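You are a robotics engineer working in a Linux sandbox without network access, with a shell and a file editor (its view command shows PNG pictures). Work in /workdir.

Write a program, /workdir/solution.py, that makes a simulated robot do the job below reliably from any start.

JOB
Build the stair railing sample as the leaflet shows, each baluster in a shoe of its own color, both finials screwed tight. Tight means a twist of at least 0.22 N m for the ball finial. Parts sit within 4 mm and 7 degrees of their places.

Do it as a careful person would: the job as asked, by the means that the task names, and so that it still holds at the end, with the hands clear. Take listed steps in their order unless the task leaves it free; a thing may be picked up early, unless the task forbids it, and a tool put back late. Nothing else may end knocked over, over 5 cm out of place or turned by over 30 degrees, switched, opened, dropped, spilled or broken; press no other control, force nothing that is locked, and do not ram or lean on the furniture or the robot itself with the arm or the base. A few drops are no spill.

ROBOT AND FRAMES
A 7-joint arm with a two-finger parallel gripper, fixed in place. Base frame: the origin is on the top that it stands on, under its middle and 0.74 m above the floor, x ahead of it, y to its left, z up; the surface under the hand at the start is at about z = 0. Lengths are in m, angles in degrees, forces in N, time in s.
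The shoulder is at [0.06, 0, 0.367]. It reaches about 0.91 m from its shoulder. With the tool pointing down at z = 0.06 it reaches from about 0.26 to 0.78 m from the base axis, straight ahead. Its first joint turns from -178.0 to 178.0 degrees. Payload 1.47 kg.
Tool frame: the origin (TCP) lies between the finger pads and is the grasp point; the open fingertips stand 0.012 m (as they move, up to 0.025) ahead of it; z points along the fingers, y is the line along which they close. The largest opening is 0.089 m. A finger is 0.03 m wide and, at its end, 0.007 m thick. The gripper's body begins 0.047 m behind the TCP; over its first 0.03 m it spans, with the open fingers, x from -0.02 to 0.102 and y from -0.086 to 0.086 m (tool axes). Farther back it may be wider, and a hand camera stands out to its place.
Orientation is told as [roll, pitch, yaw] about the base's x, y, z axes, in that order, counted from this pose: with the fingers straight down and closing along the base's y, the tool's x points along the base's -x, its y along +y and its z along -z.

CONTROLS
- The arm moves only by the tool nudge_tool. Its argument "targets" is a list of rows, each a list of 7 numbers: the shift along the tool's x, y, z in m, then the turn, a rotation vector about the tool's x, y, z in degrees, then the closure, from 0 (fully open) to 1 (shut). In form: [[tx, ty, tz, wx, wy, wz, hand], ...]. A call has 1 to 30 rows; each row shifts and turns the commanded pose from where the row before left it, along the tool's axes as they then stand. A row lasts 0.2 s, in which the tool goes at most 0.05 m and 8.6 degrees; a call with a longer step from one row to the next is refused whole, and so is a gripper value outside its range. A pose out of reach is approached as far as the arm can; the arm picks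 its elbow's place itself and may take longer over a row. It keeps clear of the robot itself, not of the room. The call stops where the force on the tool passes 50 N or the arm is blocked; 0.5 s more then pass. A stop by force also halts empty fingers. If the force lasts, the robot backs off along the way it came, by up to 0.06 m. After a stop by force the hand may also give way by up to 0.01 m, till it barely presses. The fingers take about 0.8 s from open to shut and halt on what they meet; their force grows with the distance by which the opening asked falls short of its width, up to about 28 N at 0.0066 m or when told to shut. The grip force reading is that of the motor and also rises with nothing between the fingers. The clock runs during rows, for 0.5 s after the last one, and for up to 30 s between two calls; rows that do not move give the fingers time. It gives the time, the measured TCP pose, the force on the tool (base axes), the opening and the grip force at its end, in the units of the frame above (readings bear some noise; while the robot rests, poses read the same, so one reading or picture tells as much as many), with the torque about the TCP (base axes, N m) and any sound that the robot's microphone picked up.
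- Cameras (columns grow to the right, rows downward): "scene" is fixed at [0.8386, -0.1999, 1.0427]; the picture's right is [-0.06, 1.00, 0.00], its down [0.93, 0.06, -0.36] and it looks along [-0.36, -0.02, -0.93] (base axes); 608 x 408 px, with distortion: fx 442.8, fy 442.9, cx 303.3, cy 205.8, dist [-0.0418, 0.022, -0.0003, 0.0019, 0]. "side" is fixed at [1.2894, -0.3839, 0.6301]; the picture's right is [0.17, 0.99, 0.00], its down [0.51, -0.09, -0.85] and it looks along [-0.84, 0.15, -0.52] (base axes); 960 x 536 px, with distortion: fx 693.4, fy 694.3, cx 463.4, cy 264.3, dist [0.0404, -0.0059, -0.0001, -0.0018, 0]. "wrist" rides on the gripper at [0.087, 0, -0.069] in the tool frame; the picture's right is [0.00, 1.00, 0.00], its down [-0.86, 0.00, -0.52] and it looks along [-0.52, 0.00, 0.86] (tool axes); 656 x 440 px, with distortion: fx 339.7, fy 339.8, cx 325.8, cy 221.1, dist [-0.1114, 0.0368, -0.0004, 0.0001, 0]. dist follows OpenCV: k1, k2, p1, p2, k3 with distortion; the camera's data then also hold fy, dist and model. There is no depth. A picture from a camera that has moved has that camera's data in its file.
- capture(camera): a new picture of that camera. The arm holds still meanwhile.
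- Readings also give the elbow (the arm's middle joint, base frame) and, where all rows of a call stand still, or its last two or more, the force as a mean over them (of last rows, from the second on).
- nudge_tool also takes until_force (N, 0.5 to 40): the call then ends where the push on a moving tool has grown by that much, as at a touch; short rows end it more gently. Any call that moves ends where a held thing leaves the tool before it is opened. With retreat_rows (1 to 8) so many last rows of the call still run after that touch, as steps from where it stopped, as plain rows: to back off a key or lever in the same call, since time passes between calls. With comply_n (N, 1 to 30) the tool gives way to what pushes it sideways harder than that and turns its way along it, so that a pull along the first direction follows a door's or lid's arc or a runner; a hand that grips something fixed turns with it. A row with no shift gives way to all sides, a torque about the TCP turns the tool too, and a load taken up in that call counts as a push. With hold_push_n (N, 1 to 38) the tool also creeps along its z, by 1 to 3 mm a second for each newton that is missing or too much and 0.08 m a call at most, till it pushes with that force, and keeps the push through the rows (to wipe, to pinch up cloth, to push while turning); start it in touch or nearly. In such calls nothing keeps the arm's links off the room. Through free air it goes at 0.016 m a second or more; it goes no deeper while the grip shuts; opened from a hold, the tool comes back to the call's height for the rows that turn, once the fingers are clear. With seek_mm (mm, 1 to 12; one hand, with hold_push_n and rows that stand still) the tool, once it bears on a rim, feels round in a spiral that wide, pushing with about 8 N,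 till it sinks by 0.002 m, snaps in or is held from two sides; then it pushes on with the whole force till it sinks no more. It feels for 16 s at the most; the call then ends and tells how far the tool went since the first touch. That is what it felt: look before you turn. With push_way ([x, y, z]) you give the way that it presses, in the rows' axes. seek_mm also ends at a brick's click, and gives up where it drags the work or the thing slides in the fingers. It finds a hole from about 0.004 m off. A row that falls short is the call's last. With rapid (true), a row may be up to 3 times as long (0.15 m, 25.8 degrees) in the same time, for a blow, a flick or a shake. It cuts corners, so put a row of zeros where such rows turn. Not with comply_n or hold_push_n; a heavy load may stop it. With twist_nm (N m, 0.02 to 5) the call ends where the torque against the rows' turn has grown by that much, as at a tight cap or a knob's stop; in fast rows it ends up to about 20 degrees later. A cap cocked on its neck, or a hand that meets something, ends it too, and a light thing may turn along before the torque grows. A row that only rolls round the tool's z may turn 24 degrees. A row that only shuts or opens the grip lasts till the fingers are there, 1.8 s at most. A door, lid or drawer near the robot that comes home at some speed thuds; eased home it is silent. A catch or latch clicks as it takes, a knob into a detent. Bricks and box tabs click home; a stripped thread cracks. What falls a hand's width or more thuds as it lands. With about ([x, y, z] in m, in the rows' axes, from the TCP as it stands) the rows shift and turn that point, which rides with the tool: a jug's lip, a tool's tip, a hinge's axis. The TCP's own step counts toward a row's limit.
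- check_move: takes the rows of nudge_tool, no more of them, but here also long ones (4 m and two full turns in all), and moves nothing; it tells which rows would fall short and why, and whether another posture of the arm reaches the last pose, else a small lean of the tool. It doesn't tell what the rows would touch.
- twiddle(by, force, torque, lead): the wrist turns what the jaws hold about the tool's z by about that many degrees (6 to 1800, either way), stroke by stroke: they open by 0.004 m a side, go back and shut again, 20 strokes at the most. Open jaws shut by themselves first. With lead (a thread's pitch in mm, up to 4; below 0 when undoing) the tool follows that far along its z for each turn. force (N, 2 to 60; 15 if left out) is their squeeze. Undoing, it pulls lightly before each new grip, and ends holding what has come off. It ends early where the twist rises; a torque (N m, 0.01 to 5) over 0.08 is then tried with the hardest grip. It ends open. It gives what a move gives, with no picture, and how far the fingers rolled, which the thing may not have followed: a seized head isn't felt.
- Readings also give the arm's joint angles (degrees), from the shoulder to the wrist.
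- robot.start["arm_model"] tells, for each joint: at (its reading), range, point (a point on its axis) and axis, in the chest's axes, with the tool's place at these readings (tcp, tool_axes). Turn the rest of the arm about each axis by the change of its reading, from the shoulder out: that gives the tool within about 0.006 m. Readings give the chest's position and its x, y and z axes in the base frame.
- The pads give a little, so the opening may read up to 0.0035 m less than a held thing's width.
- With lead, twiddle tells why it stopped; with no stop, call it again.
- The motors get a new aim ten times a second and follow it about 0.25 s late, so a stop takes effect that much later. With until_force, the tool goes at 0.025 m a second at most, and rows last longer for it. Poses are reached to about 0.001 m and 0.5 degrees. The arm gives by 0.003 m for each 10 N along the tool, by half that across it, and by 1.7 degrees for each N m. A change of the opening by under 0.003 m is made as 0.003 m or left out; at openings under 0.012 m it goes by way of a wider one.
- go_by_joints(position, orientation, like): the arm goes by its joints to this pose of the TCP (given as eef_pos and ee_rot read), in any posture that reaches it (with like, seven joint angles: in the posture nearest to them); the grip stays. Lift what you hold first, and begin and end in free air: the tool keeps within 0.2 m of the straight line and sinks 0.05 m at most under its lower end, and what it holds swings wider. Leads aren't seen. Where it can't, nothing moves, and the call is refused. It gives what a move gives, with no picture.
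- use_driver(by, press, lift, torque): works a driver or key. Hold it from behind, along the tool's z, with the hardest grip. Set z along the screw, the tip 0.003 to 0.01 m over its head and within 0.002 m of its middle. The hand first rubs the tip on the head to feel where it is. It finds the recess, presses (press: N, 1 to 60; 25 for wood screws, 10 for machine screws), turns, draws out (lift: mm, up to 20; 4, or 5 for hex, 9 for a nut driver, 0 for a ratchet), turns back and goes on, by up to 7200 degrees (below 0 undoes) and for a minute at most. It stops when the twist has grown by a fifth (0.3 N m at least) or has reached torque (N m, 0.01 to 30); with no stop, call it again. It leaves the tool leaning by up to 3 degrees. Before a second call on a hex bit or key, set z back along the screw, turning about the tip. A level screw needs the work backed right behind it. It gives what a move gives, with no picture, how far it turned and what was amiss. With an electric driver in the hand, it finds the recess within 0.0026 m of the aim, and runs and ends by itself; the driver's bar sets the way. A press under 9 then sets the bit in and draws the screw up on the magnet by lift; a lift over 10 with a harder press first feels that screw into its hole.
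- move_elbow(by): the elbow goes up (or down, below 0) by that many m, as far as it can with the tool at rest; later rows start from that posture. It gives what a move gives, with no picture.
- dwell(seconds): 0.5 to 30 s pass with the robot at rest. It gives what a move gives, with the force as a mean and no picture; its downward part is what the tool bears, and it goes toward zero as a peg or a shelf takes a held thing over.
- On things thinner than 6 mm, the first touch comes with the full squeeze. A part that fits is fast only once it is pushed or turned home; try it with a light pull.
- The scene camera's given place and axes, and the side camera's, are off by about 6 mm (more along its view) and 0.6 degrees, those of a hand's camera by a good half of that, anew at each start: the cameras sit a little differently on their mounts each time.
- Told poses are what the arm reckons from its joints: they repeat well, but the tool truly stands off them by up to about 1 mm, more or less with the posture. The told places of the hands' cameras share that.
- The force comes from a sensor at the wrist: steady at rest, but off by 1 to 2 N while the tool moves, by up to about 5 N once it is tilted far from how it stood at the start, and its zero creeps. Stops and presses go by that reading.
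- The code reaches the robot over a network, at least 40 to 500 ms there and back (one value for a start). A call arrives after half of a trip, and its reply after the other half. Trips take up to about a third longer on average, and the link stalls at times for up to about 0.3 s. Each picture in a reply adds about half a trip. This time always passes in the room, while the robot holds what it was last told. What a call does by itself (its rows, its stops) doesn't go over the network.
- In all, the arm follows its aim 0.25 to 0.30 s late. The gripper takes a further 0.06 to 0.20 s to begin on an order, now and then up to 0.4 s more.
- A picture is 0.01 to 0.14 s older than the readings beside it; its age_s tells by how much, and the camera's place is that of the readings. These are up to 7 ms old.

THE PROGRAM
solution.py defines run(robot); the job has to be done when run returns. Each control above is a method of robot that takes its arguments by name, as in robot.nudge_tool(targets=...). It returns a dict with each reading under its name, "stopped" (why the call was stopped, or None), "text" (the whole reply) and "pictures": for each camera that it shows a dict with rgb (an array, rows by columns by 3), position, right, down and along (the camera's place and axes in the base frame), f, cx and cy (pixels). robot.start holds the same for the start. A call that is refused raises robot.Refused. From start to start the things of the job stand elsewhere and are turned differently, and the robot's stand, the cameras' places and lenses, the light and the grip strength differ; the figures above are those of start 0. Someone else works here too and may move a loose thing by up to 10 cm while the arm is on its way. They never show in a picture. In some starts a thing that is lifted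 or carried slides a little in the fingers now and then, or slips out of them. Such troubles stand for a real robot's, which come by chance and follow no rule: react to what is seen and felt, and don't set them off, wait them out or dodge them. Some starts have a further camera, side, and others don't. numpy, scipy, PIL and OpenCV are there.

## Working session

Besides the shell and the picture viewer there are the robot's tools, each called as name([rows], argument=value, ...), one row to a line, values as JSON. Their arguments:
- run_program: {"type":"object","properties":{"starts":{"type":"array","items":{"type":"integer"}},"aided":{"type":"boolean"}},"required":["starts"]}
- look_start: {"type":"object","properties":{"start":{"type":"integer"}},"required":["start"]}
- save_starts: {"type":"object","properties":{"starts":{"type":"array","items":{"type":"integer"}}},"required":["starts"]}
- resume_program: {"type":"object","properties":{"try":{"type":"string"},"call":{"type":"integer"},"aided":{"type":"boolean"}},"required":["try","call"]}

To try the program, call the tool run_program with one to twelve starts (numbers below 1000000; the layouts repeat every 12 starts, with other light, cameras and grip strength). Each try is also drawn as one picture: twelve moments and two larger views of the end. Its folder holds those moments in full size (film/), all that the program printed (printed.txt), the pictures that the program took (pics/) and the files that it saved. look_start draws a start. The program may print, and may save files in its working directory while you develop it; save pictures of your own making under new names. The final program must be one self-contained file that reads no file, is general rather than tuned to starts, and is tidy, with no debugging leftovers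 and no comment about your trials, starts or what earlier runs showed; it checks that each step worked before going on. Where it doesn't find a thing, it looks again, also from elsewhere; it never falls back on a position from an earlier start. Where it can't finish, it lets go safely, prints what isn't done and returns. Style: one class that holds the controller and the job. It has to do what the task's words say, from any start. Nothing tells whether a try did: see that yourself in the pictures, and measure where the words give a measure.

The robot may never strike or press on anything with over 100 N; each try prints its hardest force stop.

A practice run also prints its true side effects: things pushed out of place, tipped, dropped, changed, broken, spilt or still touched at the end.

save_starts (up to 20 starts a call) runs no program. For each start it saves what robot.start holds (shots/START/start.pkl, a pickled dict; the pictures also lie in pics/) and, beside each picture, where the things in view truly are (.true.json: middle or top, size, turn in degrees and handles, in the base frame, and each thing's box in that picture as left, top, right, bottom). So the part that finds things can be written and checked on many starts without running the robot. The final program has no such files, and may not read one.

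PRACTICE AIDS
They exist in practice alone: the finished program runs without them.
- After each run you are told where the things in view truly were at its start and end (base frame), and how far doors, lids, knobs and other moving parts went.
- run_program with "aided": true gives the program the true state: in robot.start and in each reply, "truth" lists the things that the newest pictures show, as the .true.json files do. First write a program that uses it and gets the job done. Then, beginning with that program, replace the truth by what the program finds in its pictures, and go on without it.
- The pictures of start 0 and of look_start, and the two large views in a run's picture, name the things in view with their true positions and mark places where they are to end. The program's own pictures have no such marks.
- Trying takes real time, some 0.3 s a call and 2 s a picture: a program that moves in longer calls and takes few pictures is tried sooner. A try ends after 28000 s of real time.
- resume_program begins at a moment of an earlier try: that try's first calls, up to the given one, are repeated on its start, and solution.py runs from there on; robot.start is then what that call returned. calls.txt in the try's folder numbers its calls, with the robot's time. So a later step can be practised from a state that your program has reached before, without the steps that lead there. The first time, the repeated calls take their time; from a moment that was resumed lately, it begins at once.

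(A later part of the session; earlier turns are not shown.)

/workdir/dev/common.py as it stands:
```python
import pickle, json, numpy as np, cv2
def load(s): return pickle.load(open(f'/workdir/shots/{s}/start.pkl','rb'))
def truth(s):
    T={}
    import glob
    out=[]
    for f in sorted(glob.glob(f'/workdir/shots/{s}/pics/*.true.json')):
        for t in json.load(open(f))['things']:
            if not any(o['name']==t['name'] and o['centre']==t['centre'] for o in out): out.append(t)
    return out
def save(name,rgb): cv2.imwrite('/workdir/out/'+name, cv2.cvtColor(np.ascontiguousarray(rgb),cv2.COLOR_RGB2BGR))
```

View /workdir/out/leaf0.png

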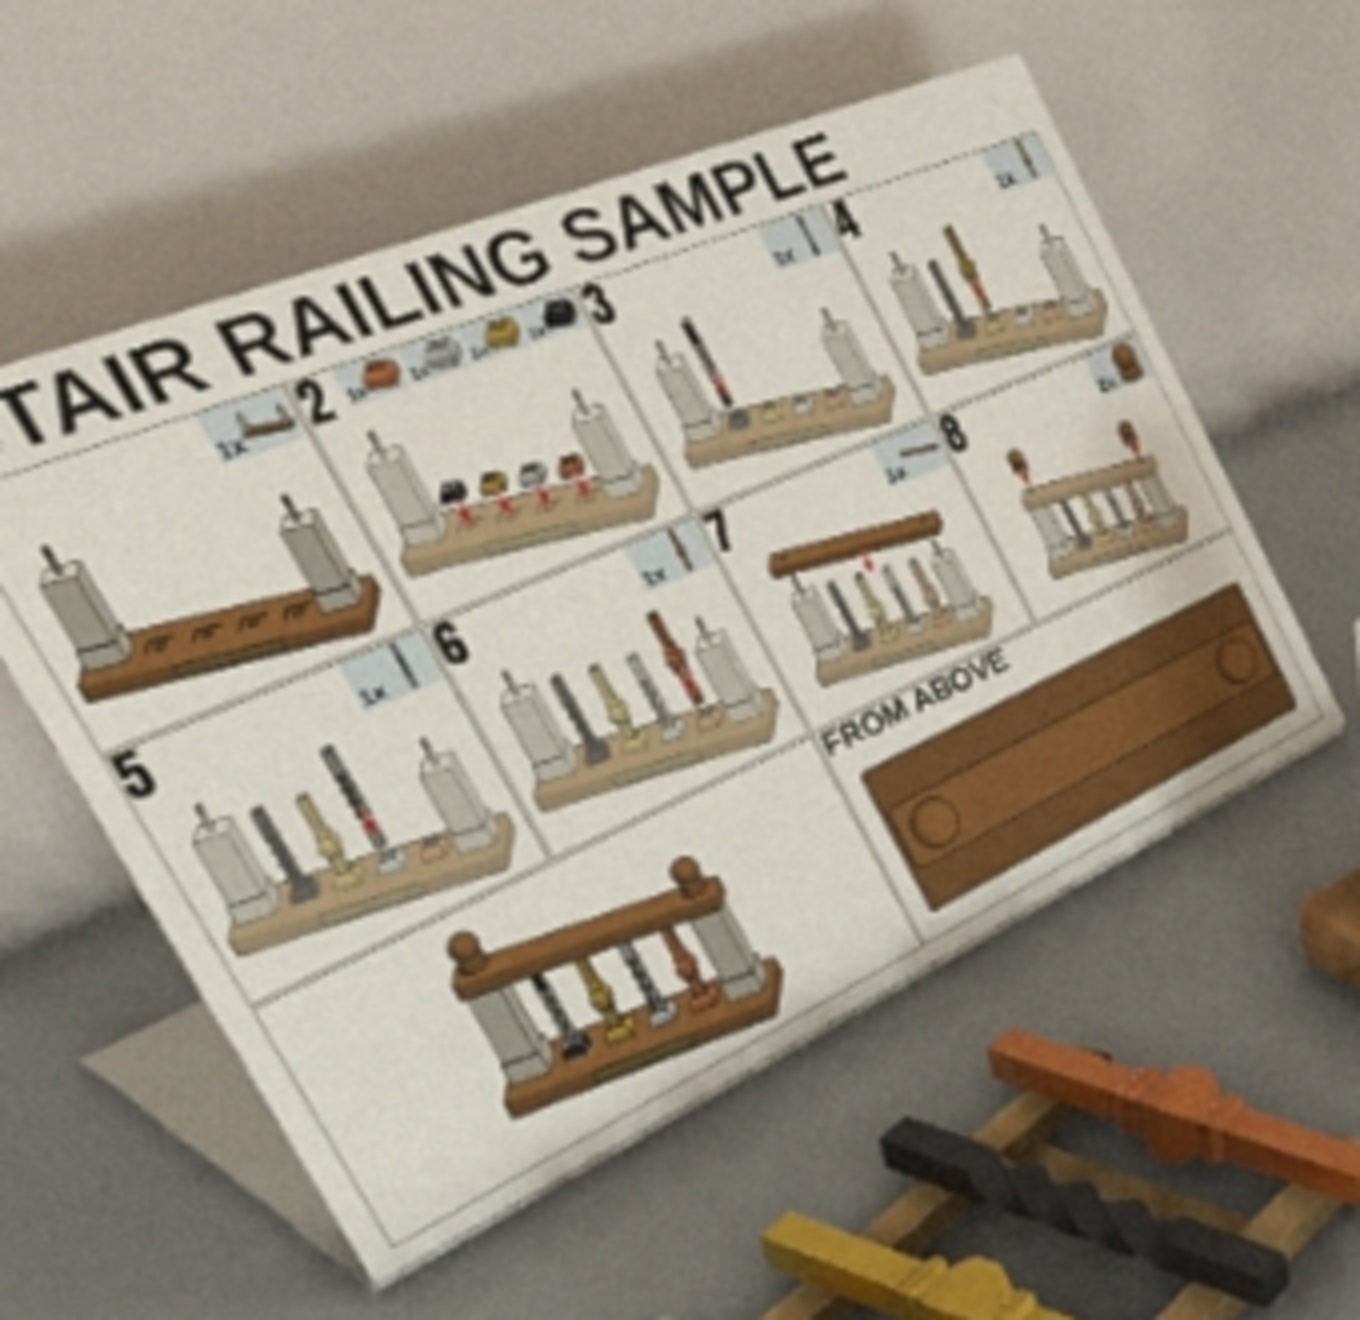

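View /workdir/out/scenes0.png

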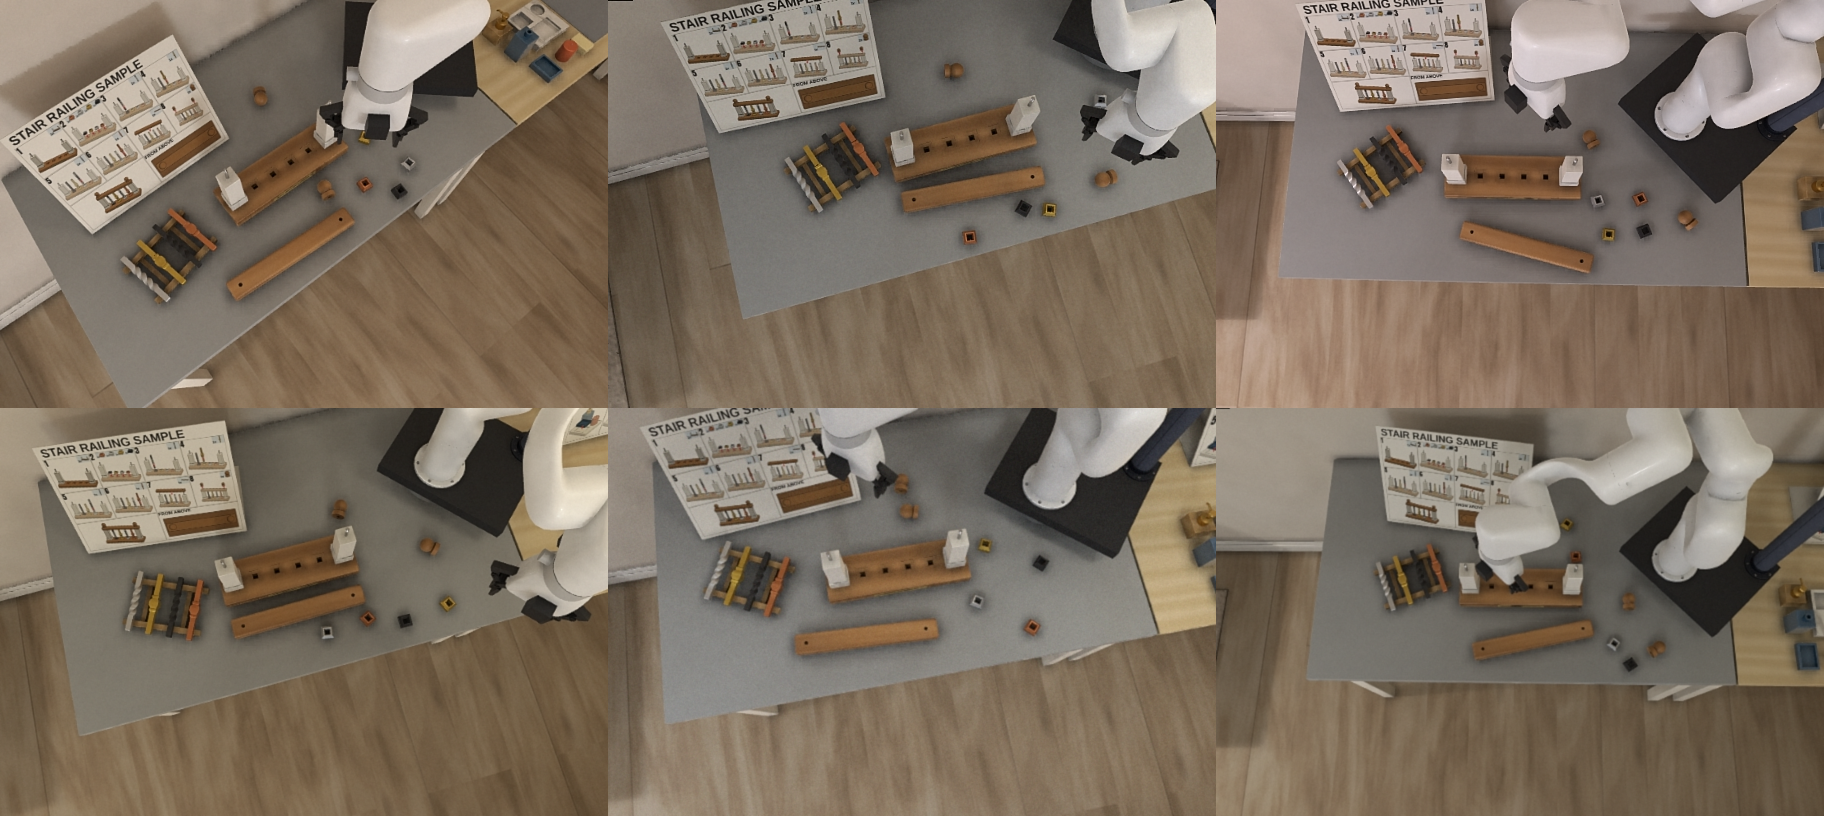

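View /workdir/out/scenes1.png

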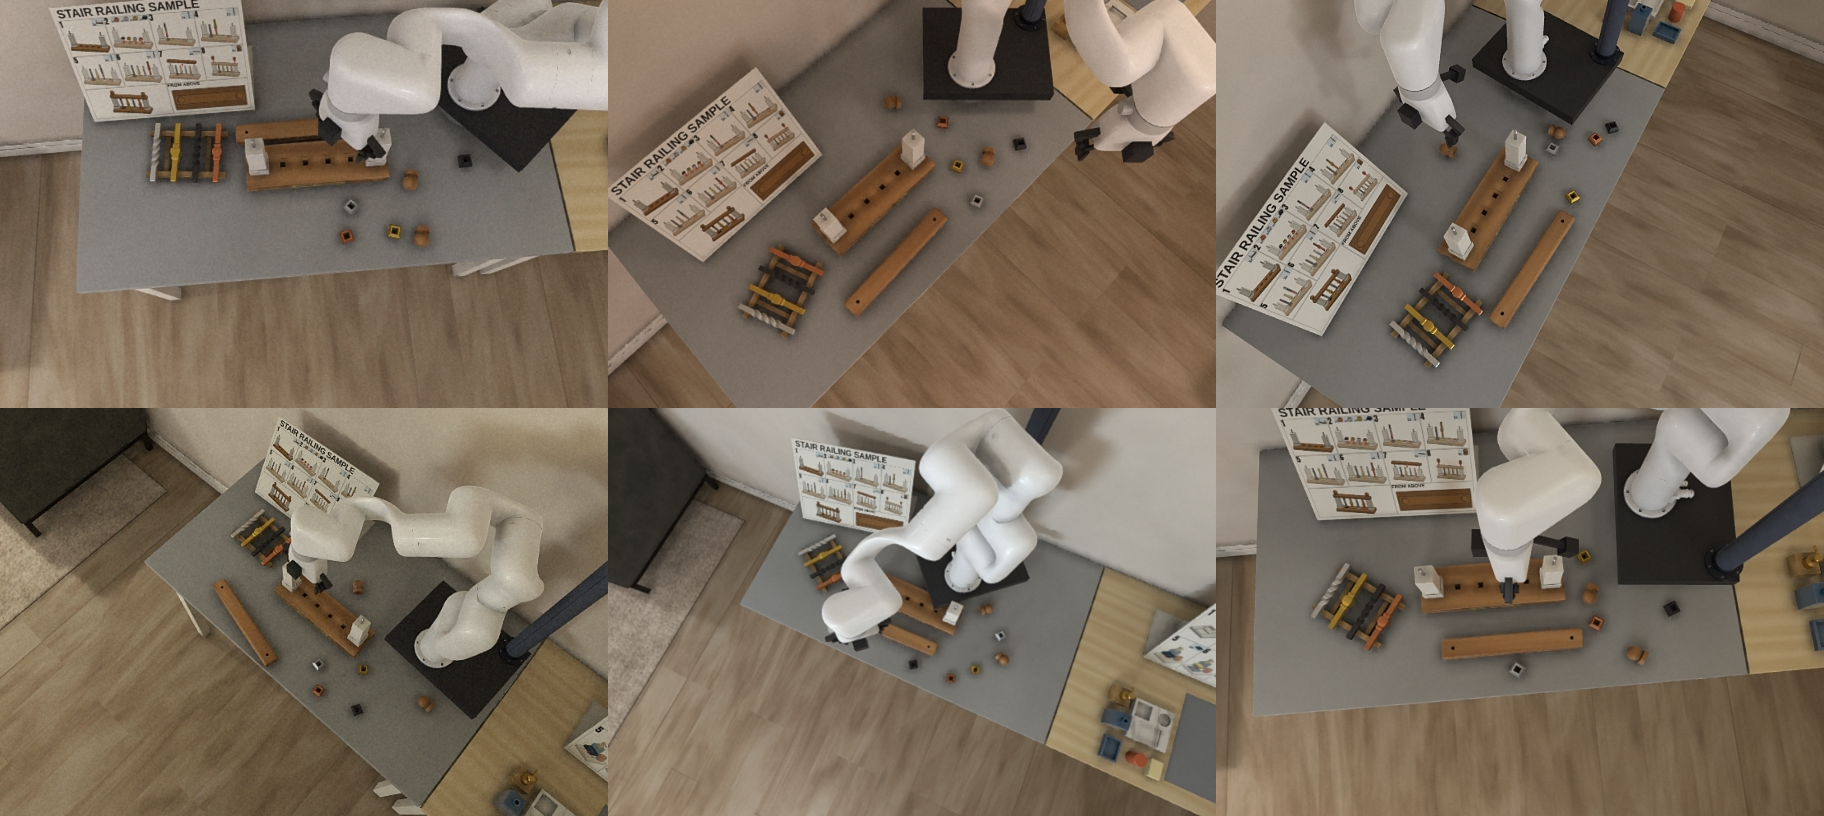

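```bash
cd /workdir/dev; python3 -c "
from common import *
for k in range(3):
    ims=[load(s)['pictures']['side']['rgb'] for s in range(4*k,4*k+4)]
    save(f'sides{k}.png',np.vstack([np.hstack(ims[:2]),np.hstack(ims[2:])]))
ims=[load(s)['pictures']['wrist']['rgb'] for s in range(12)]
ims=[cv2.resize(i,None,fx=.7,fy=.7,interpolation=cv2.INTER_AREA) for i in ims]
save('wrists.png',np.vstack([np.hstack(ims[i:i+4]) for i in (0,4,8)]))
for s in range(12):
    d=load(s); print(s,d['text'].split('\n')[7:]); print(d['arm_model']['range'])
"
```

```text
0 ['joint angles: [-100.3, -47.2, 63.4, 121.0, 41.1, 86.1, 129.8]', 'elbow: [0.1422, 0.1871, 0.5831]', 'chest position: [0.0001, 0.0001, 0.3667]', 'chest axes: [[1.0, 0.0003, 0.0], [-0.0003, 1.0, 0.0], [0.0, 0.0, 1.0]]']
[[-175.0, 175.0], [-116.0, 118.0], [-175.0, 175.0], [-3.0, 181.0], [-175.0, 175.0], [-95.0, 178.0], [-175.0, 175.0]]
1 ['joint angles: [82.5, -45.1, -61.5, 132.8, -39.8, 76.6, -139.0]', 'elbow: [0.0812, -0.1939, 0.5918]', 'chest position: [0.0001, -0.0001, 0.3671]', 'chest axes: [[1.0, 0.0, 0.0], [0.0, 1.0, 0.0], [0.0, 0.0, 1.0]]']
[[-175.0, 175.0], [-116.0, 118.0], [-175.0, 175.0], [-3.0, 181.0], [-175.0, 175.0], [-95.0, 178.0], [-175.0, 175.0]]
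2 ['joint angles: [-35.4, -19.2, 5.3, 130.8, 1.8, 68.3, 148.9]', 'elbow: [0.0251, 0.0308, 0.661]', 'chest position: [0.0, -0.0, 0.367]', 'chest axes: [[1.0, -0.0003, 0.0], [0.0003, 1.0, 0.0], [0.0, 0.0, 1.0]]']
[[-175.0, 175.0], [-116.0, 118.0], [-175.0, 175.0], [-3.0, 181.0], [-175.0, 175.0], [-95.0, 178.0], [-175.0, 175.0]]
3 ['joint angles: [42.1, -11.9, -5.0, 121.1, -1.2, 70.7, -142.5]', 'elbow: [0.056, -0.01, 0.6649]', 'chest position: [0.0, -0.0001, 0.367]', 'chest axes: [[1.0, 0.0004, 0.0], [-0.0004, 1.0, 0.0], [0.0, 0.0, 1.0]]']
[[-175.0, 175.0], [-116.0, 118.0], [-175.0, 175.0], [-3.0, 181.0], [-175.0, 175.0], [-95.0, 178.0], [-175.0, 175.0]]
4 ['joint angles: [-48.7, -4.4, 2.2, 122.8, 0.3, 61.5, 133.4]', 'elbow: [0.0811, -0.021, 0.6628]', 'chest position: [-0.0001, 0.0, 0.3668]', 'chest axes: [[1.0, -0.0002, 0.0], [0.0002, 1.0, 0.0], [0.0, 0.0, 1.0]]']
[[-175.0, 175.0], [-116.0, 118.0], [-175.0, 175.0], [-3.0, 181.0], [-175.0, 175.0], [-95.0, 178.0], [-175.0, 175.0]]
5 ['joint angles: [-53.4, 4.4, 23.7, 117.5, -2.1, 58.6, 151.3]', 'elbow: [0.119, -0.044, 0.656]', 'chest position: [-0.0002, 0.0001, 0.3669]', 'chest axes: [[1.0, -0.0001, 0.0], [0.0001, 1.0, 0.0], [0.0, 0.0, 1.0]]']
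[[-175.0, 175.0], [-116.0, 118.0], [-175.0, 175.0], [-3.0, 181.0], [-175.0, 175.0], [-95.0, 178.0], [-175.0, 175.0]]
6 ['joint angles: [-99.6, -53.8, 68.3, 126.8, 49.0, 83.4, 128.8]', 'elbow: [0.146, 0.214, 0.556]', 'chest position: [0.0001, -0.0, 0.367]', 'chest axes: [[1.0, -0.0002, 0.0], [0.0002, 1.0, 0.0], [0.0, 0.0, 1.0]]']
[[-175.0, 175.0], [-116.0, 118.0], [-175.0, 175.0], [-3.0, 181.0], [-175.0, 175.0], [-95.0, 178.0], [-175.0, 175.0]]
7 ['joint angles: [61.1, -14.9, -28.5, 123.5, -7.6, 69.8, -144.1]', 'elbow: [0.0671, -0.039, 0.662]', 'chest position: [-0.0001, 0.0001, 0.367]', 'chest axes: [[1.0, 0.0002, 0.0], [-0.0002, 1.0, 0.0], [0.0, 0.0, 1.0]]']
[[-175.0, 175.0], [-116.0, 118.0], [-175.0, 175.0], [-3.0, 181.0], [-175.0, 175.0], [-95.0, 178.0], [-175.0, 175.0]]
8 ['joint angles: [87.2, -40.7, -67.2, 128.4, -38.8, 74.1, -141.5]', 'elbow: [0.1001, -0.1781, 0.6019]', 'chest position: [0.0001, 0.0001, 0.3671]', 'chest axes: [[1.0, 0.0003, 0.0], [-0.0003, 1.0, 0.0], [0.0, 0.0, 1.0]]']
[[-175.0, 175.0], [-116.0, 118.0], [-175.0, 175.0], [-3.0, 181.0], [-175.0, 175.0], [-95.0, 178.0], [-175.0, 175.0]]
9 ['joint angles: [-66.6, -11.7, 5.1, 128.2, 1.2, 63.5, 117.8]', 'elbow: [0.0611, 0.0099, 0.6649]', 'chest position: [0.0, 0.0001, 0.3672]', 'chest axes: [[1.0, 0.0003, 0.0], [-0.0003, 1.0, 0.0], [0.0, 0.0, 1.0]]']
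[[-175.0, 175.0], [-116.0, 118.0], [-175.0, 175.0], [-3.0, 181.0], [-175.0, 175.0], [-95.0, 178.0], [-175.0, 175.0]]
10 ['joint angles: [-75.2, -12.9, 5.2, 137.2, 1.4, 55.6, 109.1]', 'elbow: [0.0608, 0.0149, 0.664]', 'chest position: [0.0001, 0.0001, 0.3671]', 'chest axes: [[1.0, 0.0004, 0.0], [-0.0004, 1.0, 0.0], [0.0, 0.0, 1.0]]']
[[-175.0, 175.0], [-116.0, 118.0], [-175.0, 175.0], [-3.0, 181.0], [-175.0, 175.0], [-95.0, 178.0], [-175.0, 175.0]]
11 ['joint angles: [39.8, -11.6, -1.7, 123.4, -0.4, 68.4, -141.7]', 'elbow: [0.0549, -0.0061, 0.6651]', 'chest position: [0.0001, 0.0001, 0.367]', 'chest axes: [[1.0, 0.0, 0.0], [0.0, 1.0, 0.0], [0.0, 0.0, 1.0]]']
[[-175.0, 175.0], [-116.0, 118.0], [-175.0, 175.0], [-3.0, 181.0], [-175.0, 175.0], [-95.0, 178.0], [-175.0, 175.0]]
```

View /workdir/out/sides0.png

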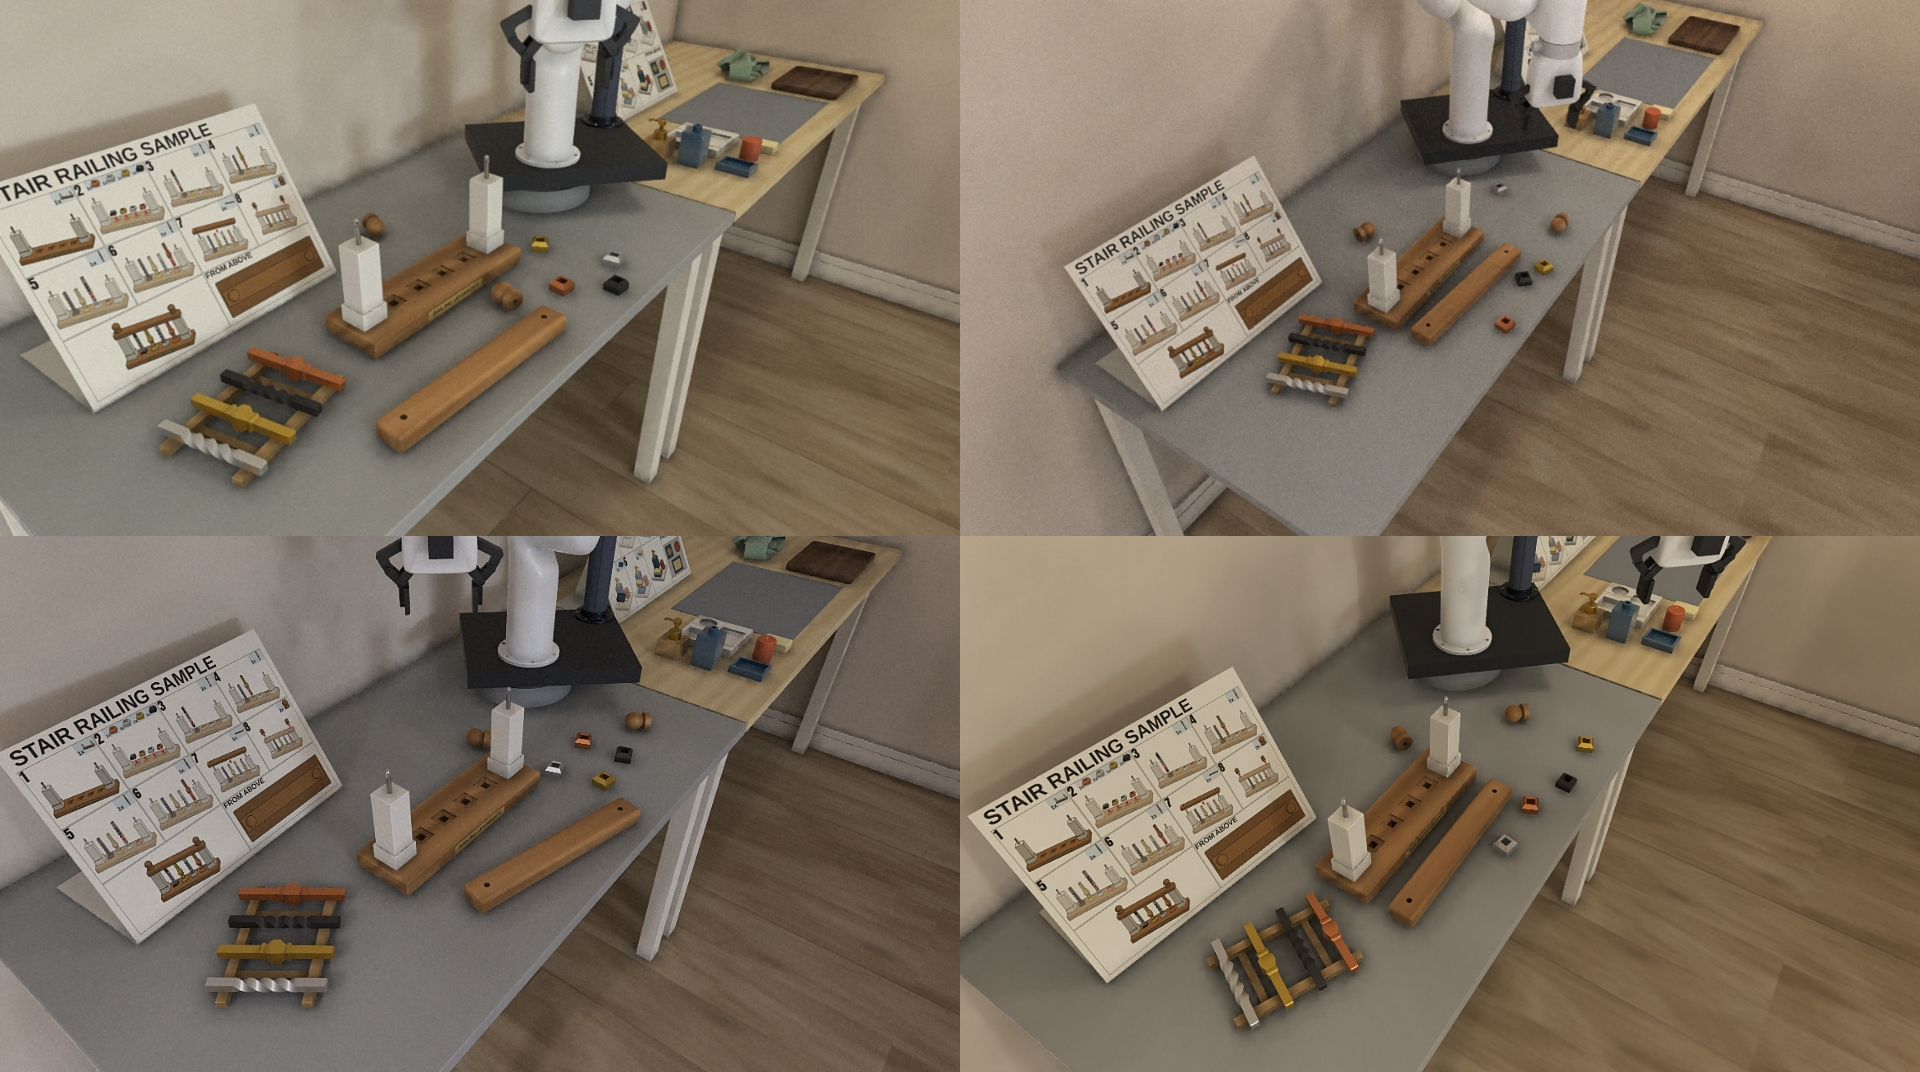

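View /workdir/out/sides2.png

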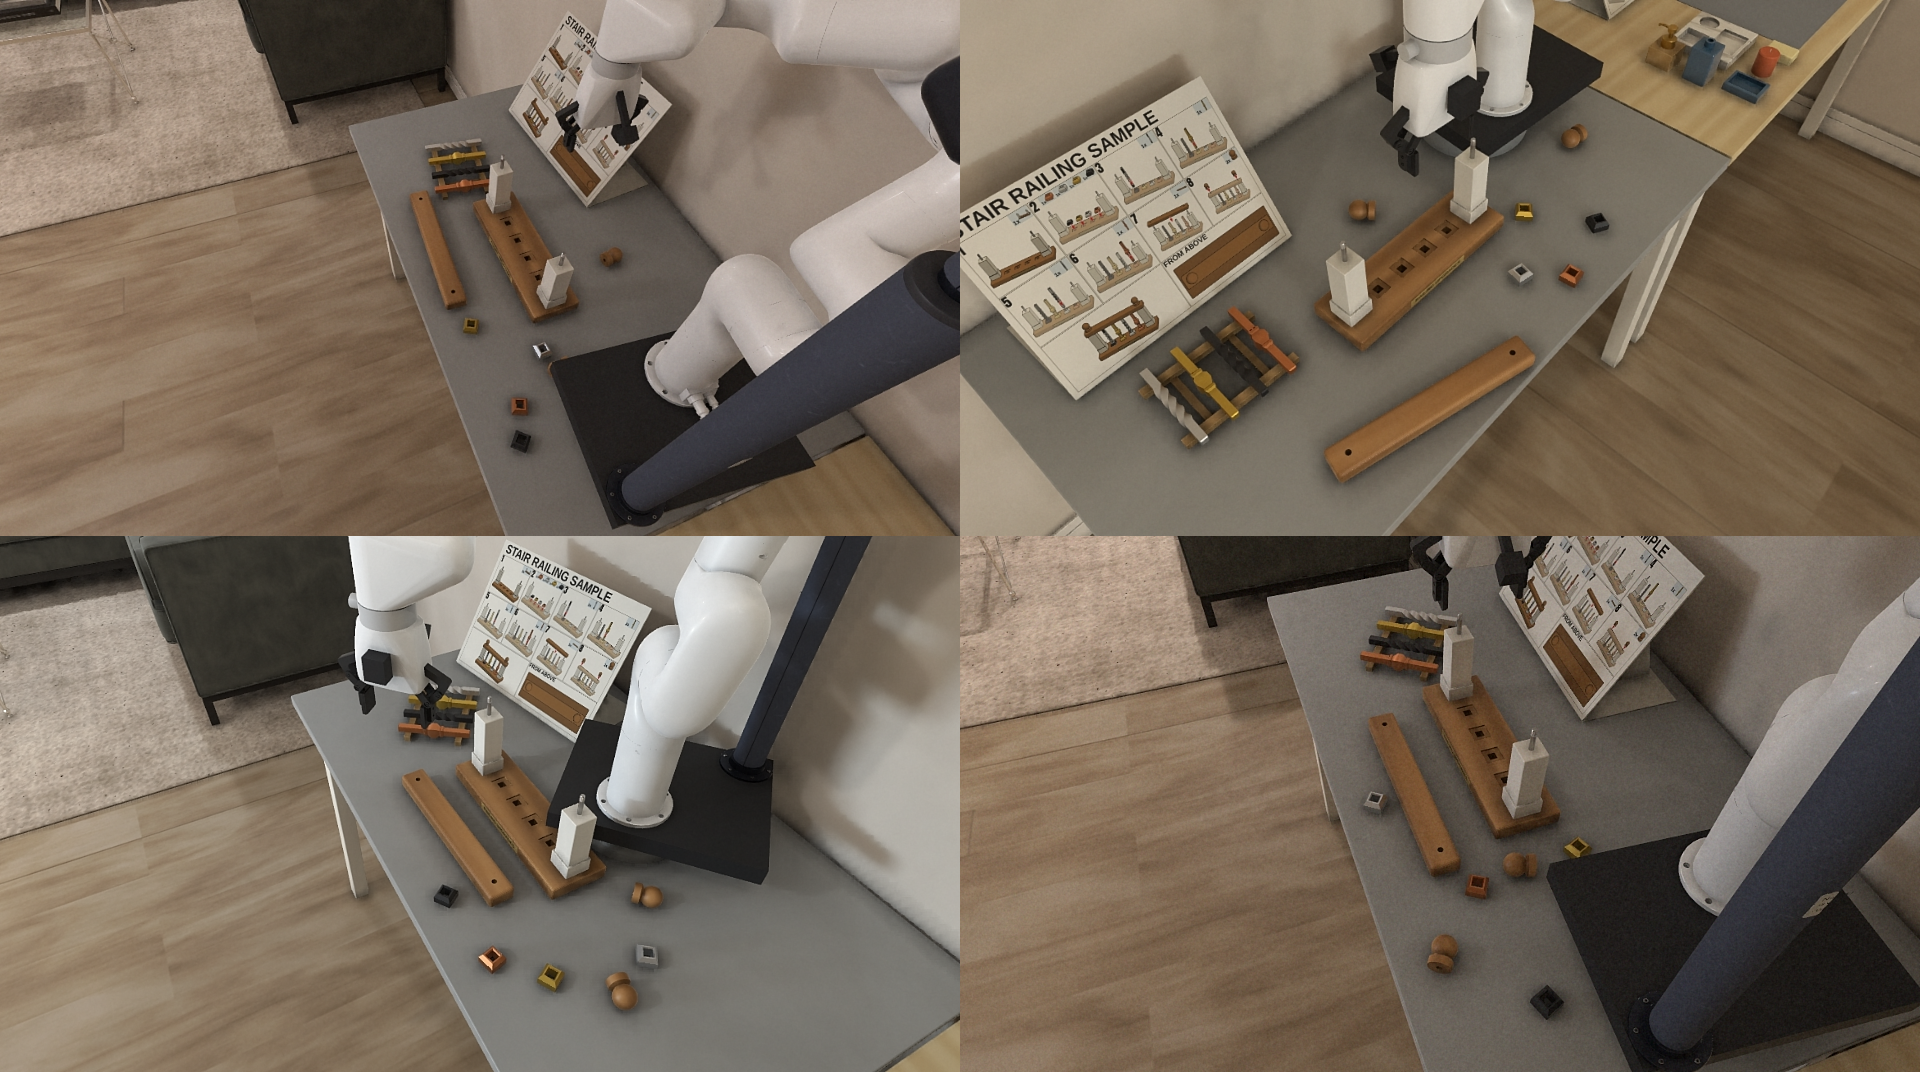

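View /workdir/out/wrists.png

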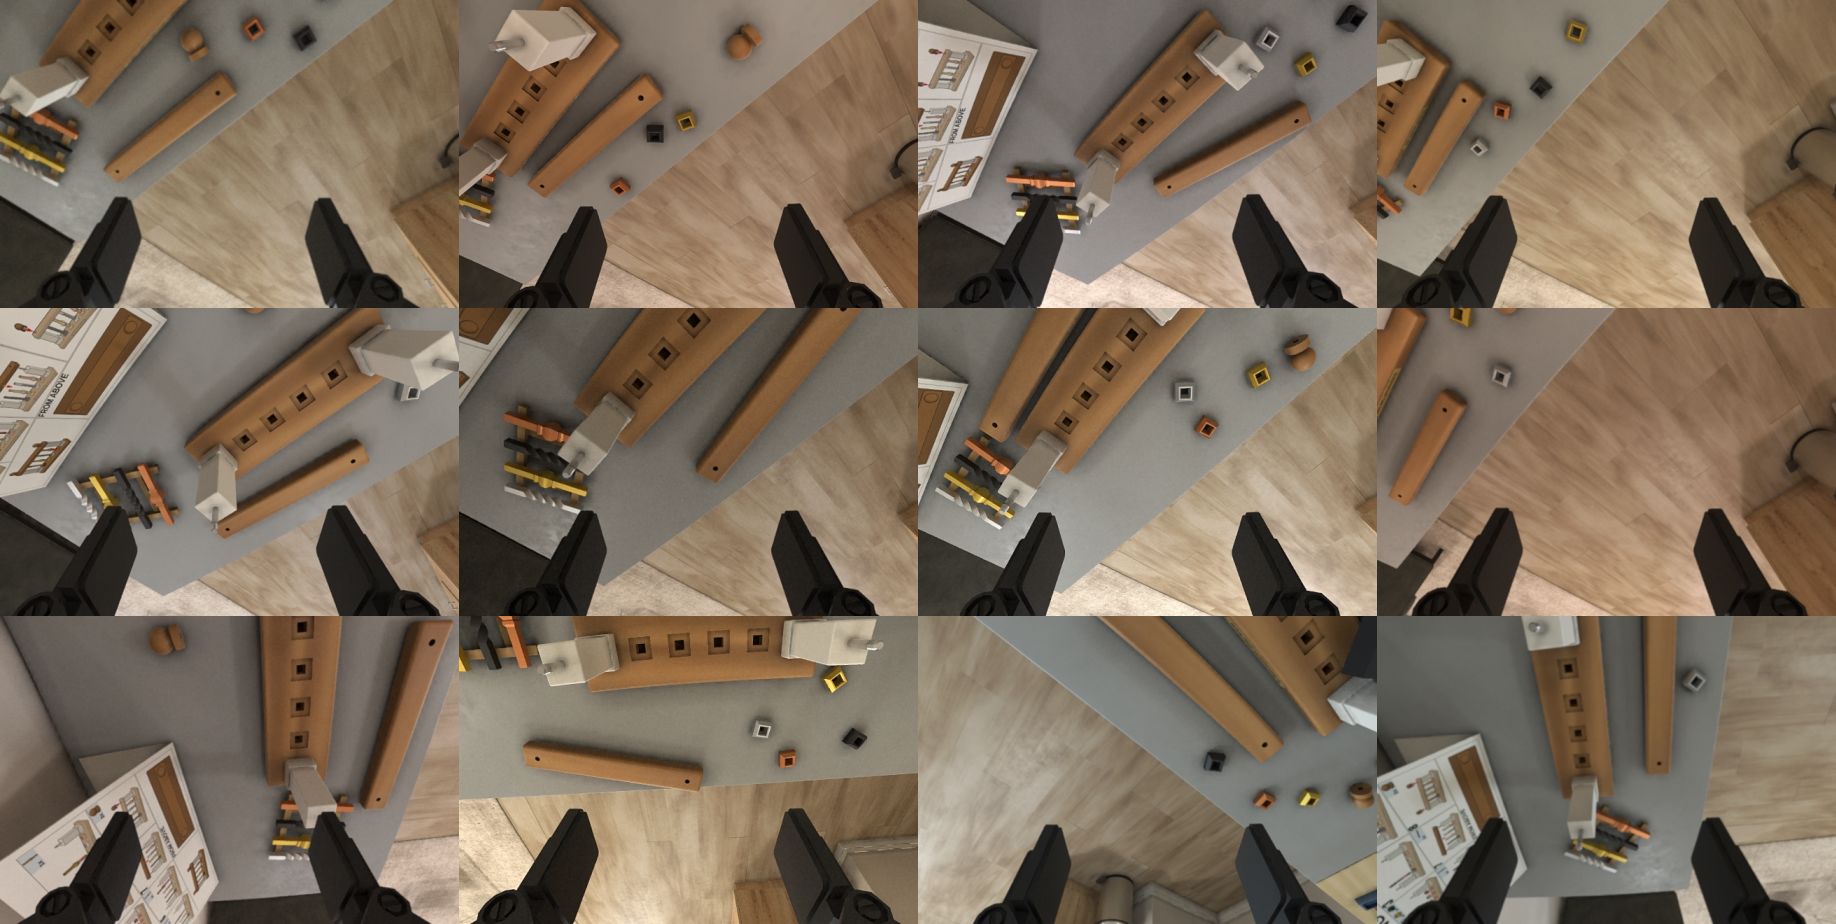

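```bash
cd /workdir/dev; cat > kin0.py <<'E'
from common import *
from scipy.spatial.transform import Rotation as Rot
def fk_model(m,q):
    T=np.eye(4)
    for a,p,q0,qi in zip(m['axis'],m['point'],m['at'],q):
        a=np.array(a,float);a/=np.linalg.norm(a);p=np.array(p)
        R=Rot.from_rotvec(a*np.radians(qi-q0)).as_matrix()
        A=np.eye(4);A[:3,:3]=R;A[:3,3]=p-R@p
        T=T@A
    M=np.eye(4);M[:3,:3]=np.array(m['tool_axes']).T;M[:3,3]=m['tcp']
    return T@M
m0=load(0)['arm_model']
for s in range(12):
    d=load(s);m=d['arm_model']
    T=fk_model(m0,m['at']); print(s,(T[:3,3]+[0,0,.367]-d['eef_pos']).round(4), fk_model(m,np.zeros(7))[:3].round(4).tolist())
print([k for k in load(0)])
# leaflet crops
ims=[]
for s in (1,2,3,4,5,6,7,9,10):
    d=load(s)['pictures']['side']['rgb']
    g=d.astype(int); 
    ims.append(d)
boxes={1:(100,150,370,420),2:(0,90,340,410),3:(0,125,360,450),9:(0,70,340,400)}
save('leafs.png',np.hstack([cv2.resize(load(s)['pictures']['side']['rgb'][b[1]:b[3],b[0]:b[2]],(640,600),interpolation=cv2.INTER_CUBIC) for s,b in list(boxes.items())[1:]]))
E
python3 kin0.py
```

```text
0 [-0.0001 -0.0002  0.    ] [[-1.0, 0.0001, 0.0001, -0.0407], [-0.0001, -1.0, -0.0001, 0.0], [0.0001, -0.0001, 1.0, 0.8823]]
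1 [-0.0001  0.0001  0.0001] [[-1.0, 0.0002, -0.0002, -0.041], [-0.0002, -1.0, 0.0002, 0.0001], [-0.0002, 0.0002, 1.0, 0.8822]]
2 [ 0.0001  0.0002 -0.0002] [[-1.0, 0.0001, -0.0001, -0.0409], [-0.0001, -1.0, -0.0, -0.0], [-0.0001, -0.0, 1.0, 0.8824]]
3 [0.0001 0.     0.    ] [[-1.0, 0.0, -0.0001, -0.0412], [-0.0, -1.0, -0.0001, -0.0], [-0.0001, -0.0001, 1.0, 0.8823]]
4 [0.0001 0.     0.0002] [[-1.0, 0.0001, -0.0, -0.041], [-0.0001, -1.0, -0.0, -0.0], [-0.0, -0.0, 1.0, 0.8823]]
5 [0.0001 0.0001 0.    ] [[-1.0, 0.0001, 0.0002, -0.041], [-0.0001, -1.0, -0.0, -0.0], [0.0002, -0.0, 1.0, 0.8823]]
6 [ 0.0001  0.0001 -0.0001] [[-1.0, -0.0002, 0.0001, -0.0407], [0.0001, -1.0, -0.0, 0.0001], [0.0001, -0.0, 1.0, 0.8822]]
7 [ 0.0003  0.     -0.0001] [[-1.0, 0.0001, 0.0001, -0.0408], [-0.0001, -1.0, 0.0001, -0.0001], [0.0001, 0.0001, 1.0, 0.8823]]
8 [-0.0001 -0.0001 -0.0001] [[-1.0, 0.0, -0.0001, -0.0408], [-0.0, -1.0, 0.0001, -0.0], [-0.0001, 0.0001, 1.0, 0.8824]]
9 [-0.0001 -0.0001  0.0001] [[-1.0, -0.0002, 0.0001, -0.0411], [0.0002, -1.0, -0.0001, 0.0], [0.0001, -0.0001, 1.0, 0.8823]]
10 [ 0.0002 -0.     -0.0001] [[-1.0, 0.0001, -0.0001, -0.0411], [-0.0001, -1.0, 0.0, -0.0], [-0.0001, 0.0, 1.0, 0.8822]]
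11 [0.     0.0001 0.0002] [[-1.0, -0.0001, 0.0001, -0.041], [0.0001, -1.0, -0.0001, 0.0001], [0.0001, -0.0002, 1.0, 0.8822]]
['stopped', 'text', 'time_s', 'eef_pos', 'ee_rot', 'contact_force', 'moment', 'opening', 'finger_force', 'joint angles', 'elbow', 'chest position', 'chest axes', 'pictures', 'arm_model']
```

View /workdir/out/leafs.png

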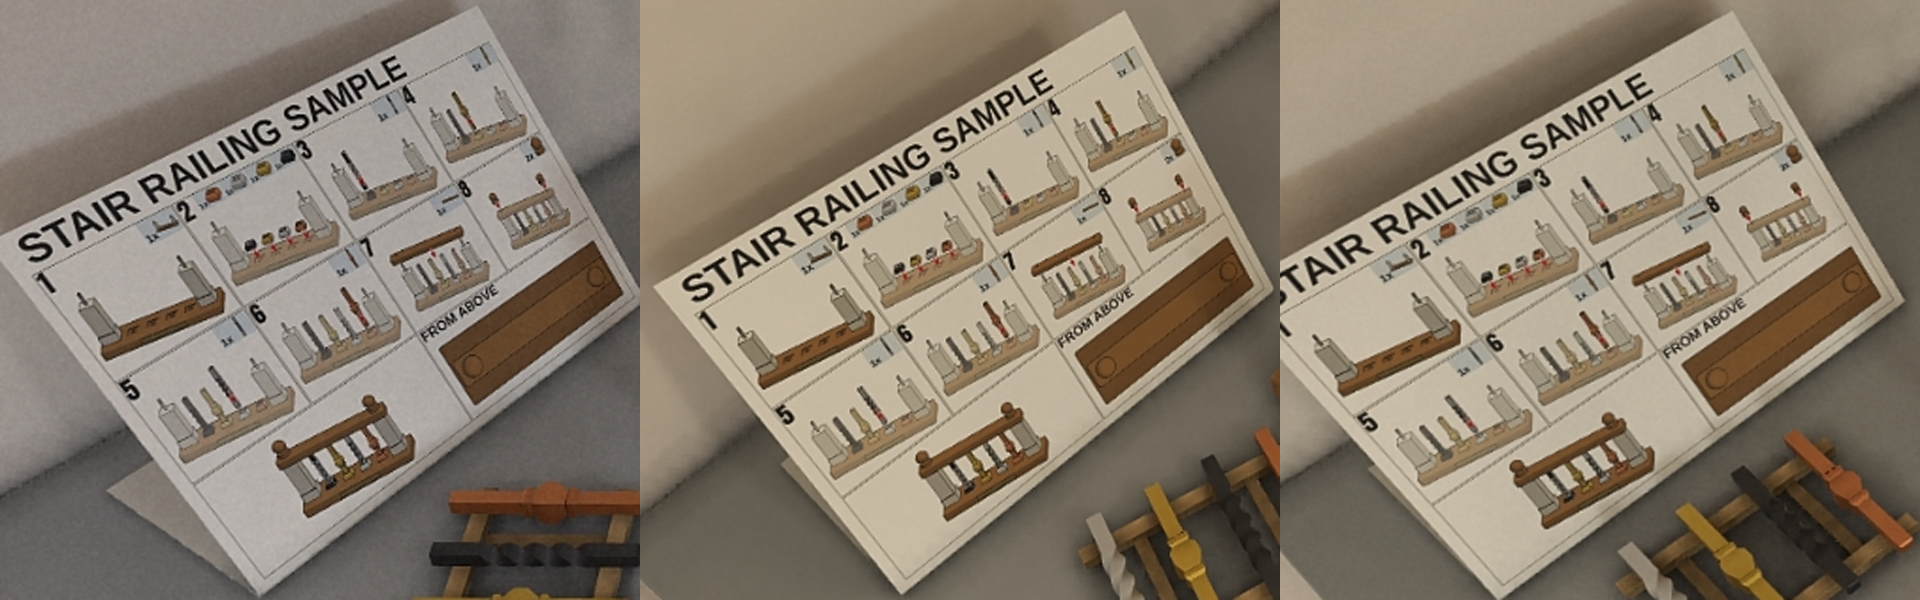

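```bash
cd /workdir; cat > dev/explib.py <<'E'
import numpy as np, pickle, time
from scipy.spatial.transform import Rotation as Rot
R0=np.diag([-1.,1,-1])
def rot(v): return Rot.from_rotvec(v).as_matrix()
def Rz(a): return rot([0,0,np.radians(a)])
def Ry(a): return rot([0,np.radians(a),0])
def Rx(a): return rot([np.radians(a),0,0])
def pose(R,p):
    T=np.eye(4);T[:3,:3]=R;T[:3,3]=p;return T
def down(yaw): return Rz(yaw)@R0
class Arm:
    def __init__(s,m):
        s.ax=np.array(m['axis'],float);s.ax/=np.linalg.norm(s.ax,axis=1)[:,None]
        s.pt=np.array(m['point'],float)+[0,0,.367];s.at=np.radians(m['at']);s.rng=np.radians(m['range'])
        u,_,v=np.linalg.svd(np.array(m['tool_axes']).T)
        s.M=pose(u@v,np.array(m['tcp'])+[0,0,.367])
    def fk(s,q):
        T=np.eye(4);P=[];A=[]
        for a,p,d in zip(s.ax,s.pt,q-s.at):
            P.append(T[:3,:3]@p+T[:3,3]);A.append(T[:3,:3]@a)
            R=rot(a*d);T=T@pose(R,p-R@p)
        return T@s.M,np.array(P),np.array(A)
    def ik(s,T,q,n=80):
        q=q.copy()
        for i in range(n):
            F,P,A=s.fk(q)
            e=np.r_[T[:3,3]-F[:3,3],.3*Rot.from_matrix(T[:3,:3]@F[:3,:3].T).as_rotvec()]
            if np.linalg.norm(e)<2e-4: return q
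            J=np.vstack([np.cross(A,F[:3,3]-P).T,.3*A.T])
            d=J.T@np.linalg.solve(J@J.T+1e-4*np.eye(6),e)
            d*=min(1,.3/np.abs(d).max())
            q=np.clip(q+d,s.rng[:,0],s.rng[:,1])
        return None
class Ex:
    def __init__(s,robot):
        s.r=robot;s.last=robot.start;s.hand=0.;s.log=[]
        s.arm=Arm(robot.start.get('arm_model') or pickle.load(open('/workdir/shots/0/start.pkl','rb'))['arm_model'])
    @property
    def T(s): return pose(Rot.from_euler('xyz',s.last['ee_rot'],degrees=True).as_matrix()@R0,s.last['eef_pos'])
    @property
    def q(s): return np.radians(s.last['joint angles'])
    def show(s,tag=''):
        l=s.last;print(tag,'t',l['time_s'],l['eef_pos'],l['ee_rot'],'F',l['contact_force'],'M',l['moment'],'op',l['opening'],l['finger_force'],'q',l['joint angles'],l['stopped'])
    def rows(s,T,step=.045,ang=8,frm=None):
        C=s.T if frm is None else frm
        w=Rot.from_matrix(C[:3,:3].T@T[:3,:3]).as_rotvec();d=T[:3,3]-C[:3,3]
        n=max(1,int(np.ceil(max(np.linalg.norm(d)/step,np.degrees(np.linalg.norm(w))/ang))))
        return [list((C[:3,:3]@rot(w*i/n)).T@d/n)+list(np.degrees(w/n))+[s.hand] for i in range(n)]
    def move(s,T,step=.045,ang=8,**k):
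        rows=[[float(x) for x in r] for r in s.rows(T,step,ang)]
        for i in range(0,len(rows),30):
            s.last=s.r.nudge_tool(targets=rows[i:i+30],**k)
            if s.last['stopped']: break
        return s.last
    def grip(s,h):
        s.hand=h;s.last=s.r.nudge_tool(targets=[[0,0,0,0,0,0,h]]);return s.last
    def go(s,T,q=None):
        e=Rot.from_matrix(T[:3,:3]@R0.T).as_euler('xyz',degrees=True)
        k={} if q is None else dict(like=[float(x) for x in np.degrees(q)])
        s.last=s.r.go_by_joints(position=[float(x) for x in T[:3,3]],orientation=[float(x) for x in e],**k);return s.last
    def cap(s,c='wrist',tag=''):
        r=s.r.capture(camera=c);p=dict(r['pictures'][c]);p['T']=s.T;p['tag']=tag;p['cam']=c;p['truth']=r.get('truth');s.log.append(p);return r
    def dump(s,name='log.pkl'): pickle.dump(s.log,open(name,'wb'))
CAM=pose(np.array([[0,1,0],[-.857,0,-.5157],[-.5157,0,.857]]).T,[.087,0,-.069])
def look(target,dist,yaw,tilt=0):
    """tool pose whose camera looks at target; tilt 0 = camera straight down"""
    R=Rz(yaw)@Ry(31.04-tilt)@R0
    al=R@CAM[:3,2];c=np.array(target)-al*dist
    return pose(R,c-R@CAM[:3,3])
E
cat > solution.py <<'E'
import sys,os,time
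sys.path.insert(0,'/workdir/dev')
from explib import *
def run(robot):
    print(os.getcwd(), [m for m in dir(robot) if not m.startswith('_')])
    e=Ex(robot); tr={t['name']:t for t in robot.start['truth']} if isinstance(robot.start['truth'],list) else robot.start['truth']
    print(type(robot.start['truth']), str(robot.start['truth'])[:300])
    def at(T,tag):
        t=time.time()
        try: e.go(T)
        except robot.Refused as x: print('refused',tag,x); return
        e.show(tag); r=e.cap('wrist',tag); print(time.time()-t)
    c=np.array([.356,-.272,.03])
    r=e.move(pose(down(0),e.T[:3,3]+[0,0,.02])); print(r['text'], list(r), list(r.get('pictures',{})))
    r=e.cap('wrist'); print(r['text'], list(r))
    for yaw in (41,-139,131): at(look(c,.36,yaw,10),'tread%d'%yaw)
    at(look(c,.33,-139,50),'treadfront')
    e.go(pose(down(180),[.45,-.1,.35]))
    at(look([.39,-.11,.015],.2,150,20),'shoe')
    at(look([.403,-.16,.018],.17,-153,30),'finial')
    at(look([.394,.029,.01],.15,180,30),'black')
    e.go(pose(down(180),[.45,-.2,.35]))
    at(look([.56,-.50,.018],.25,-40,15),'bal')
    e.dump()
E
```

```text
(no output)
```

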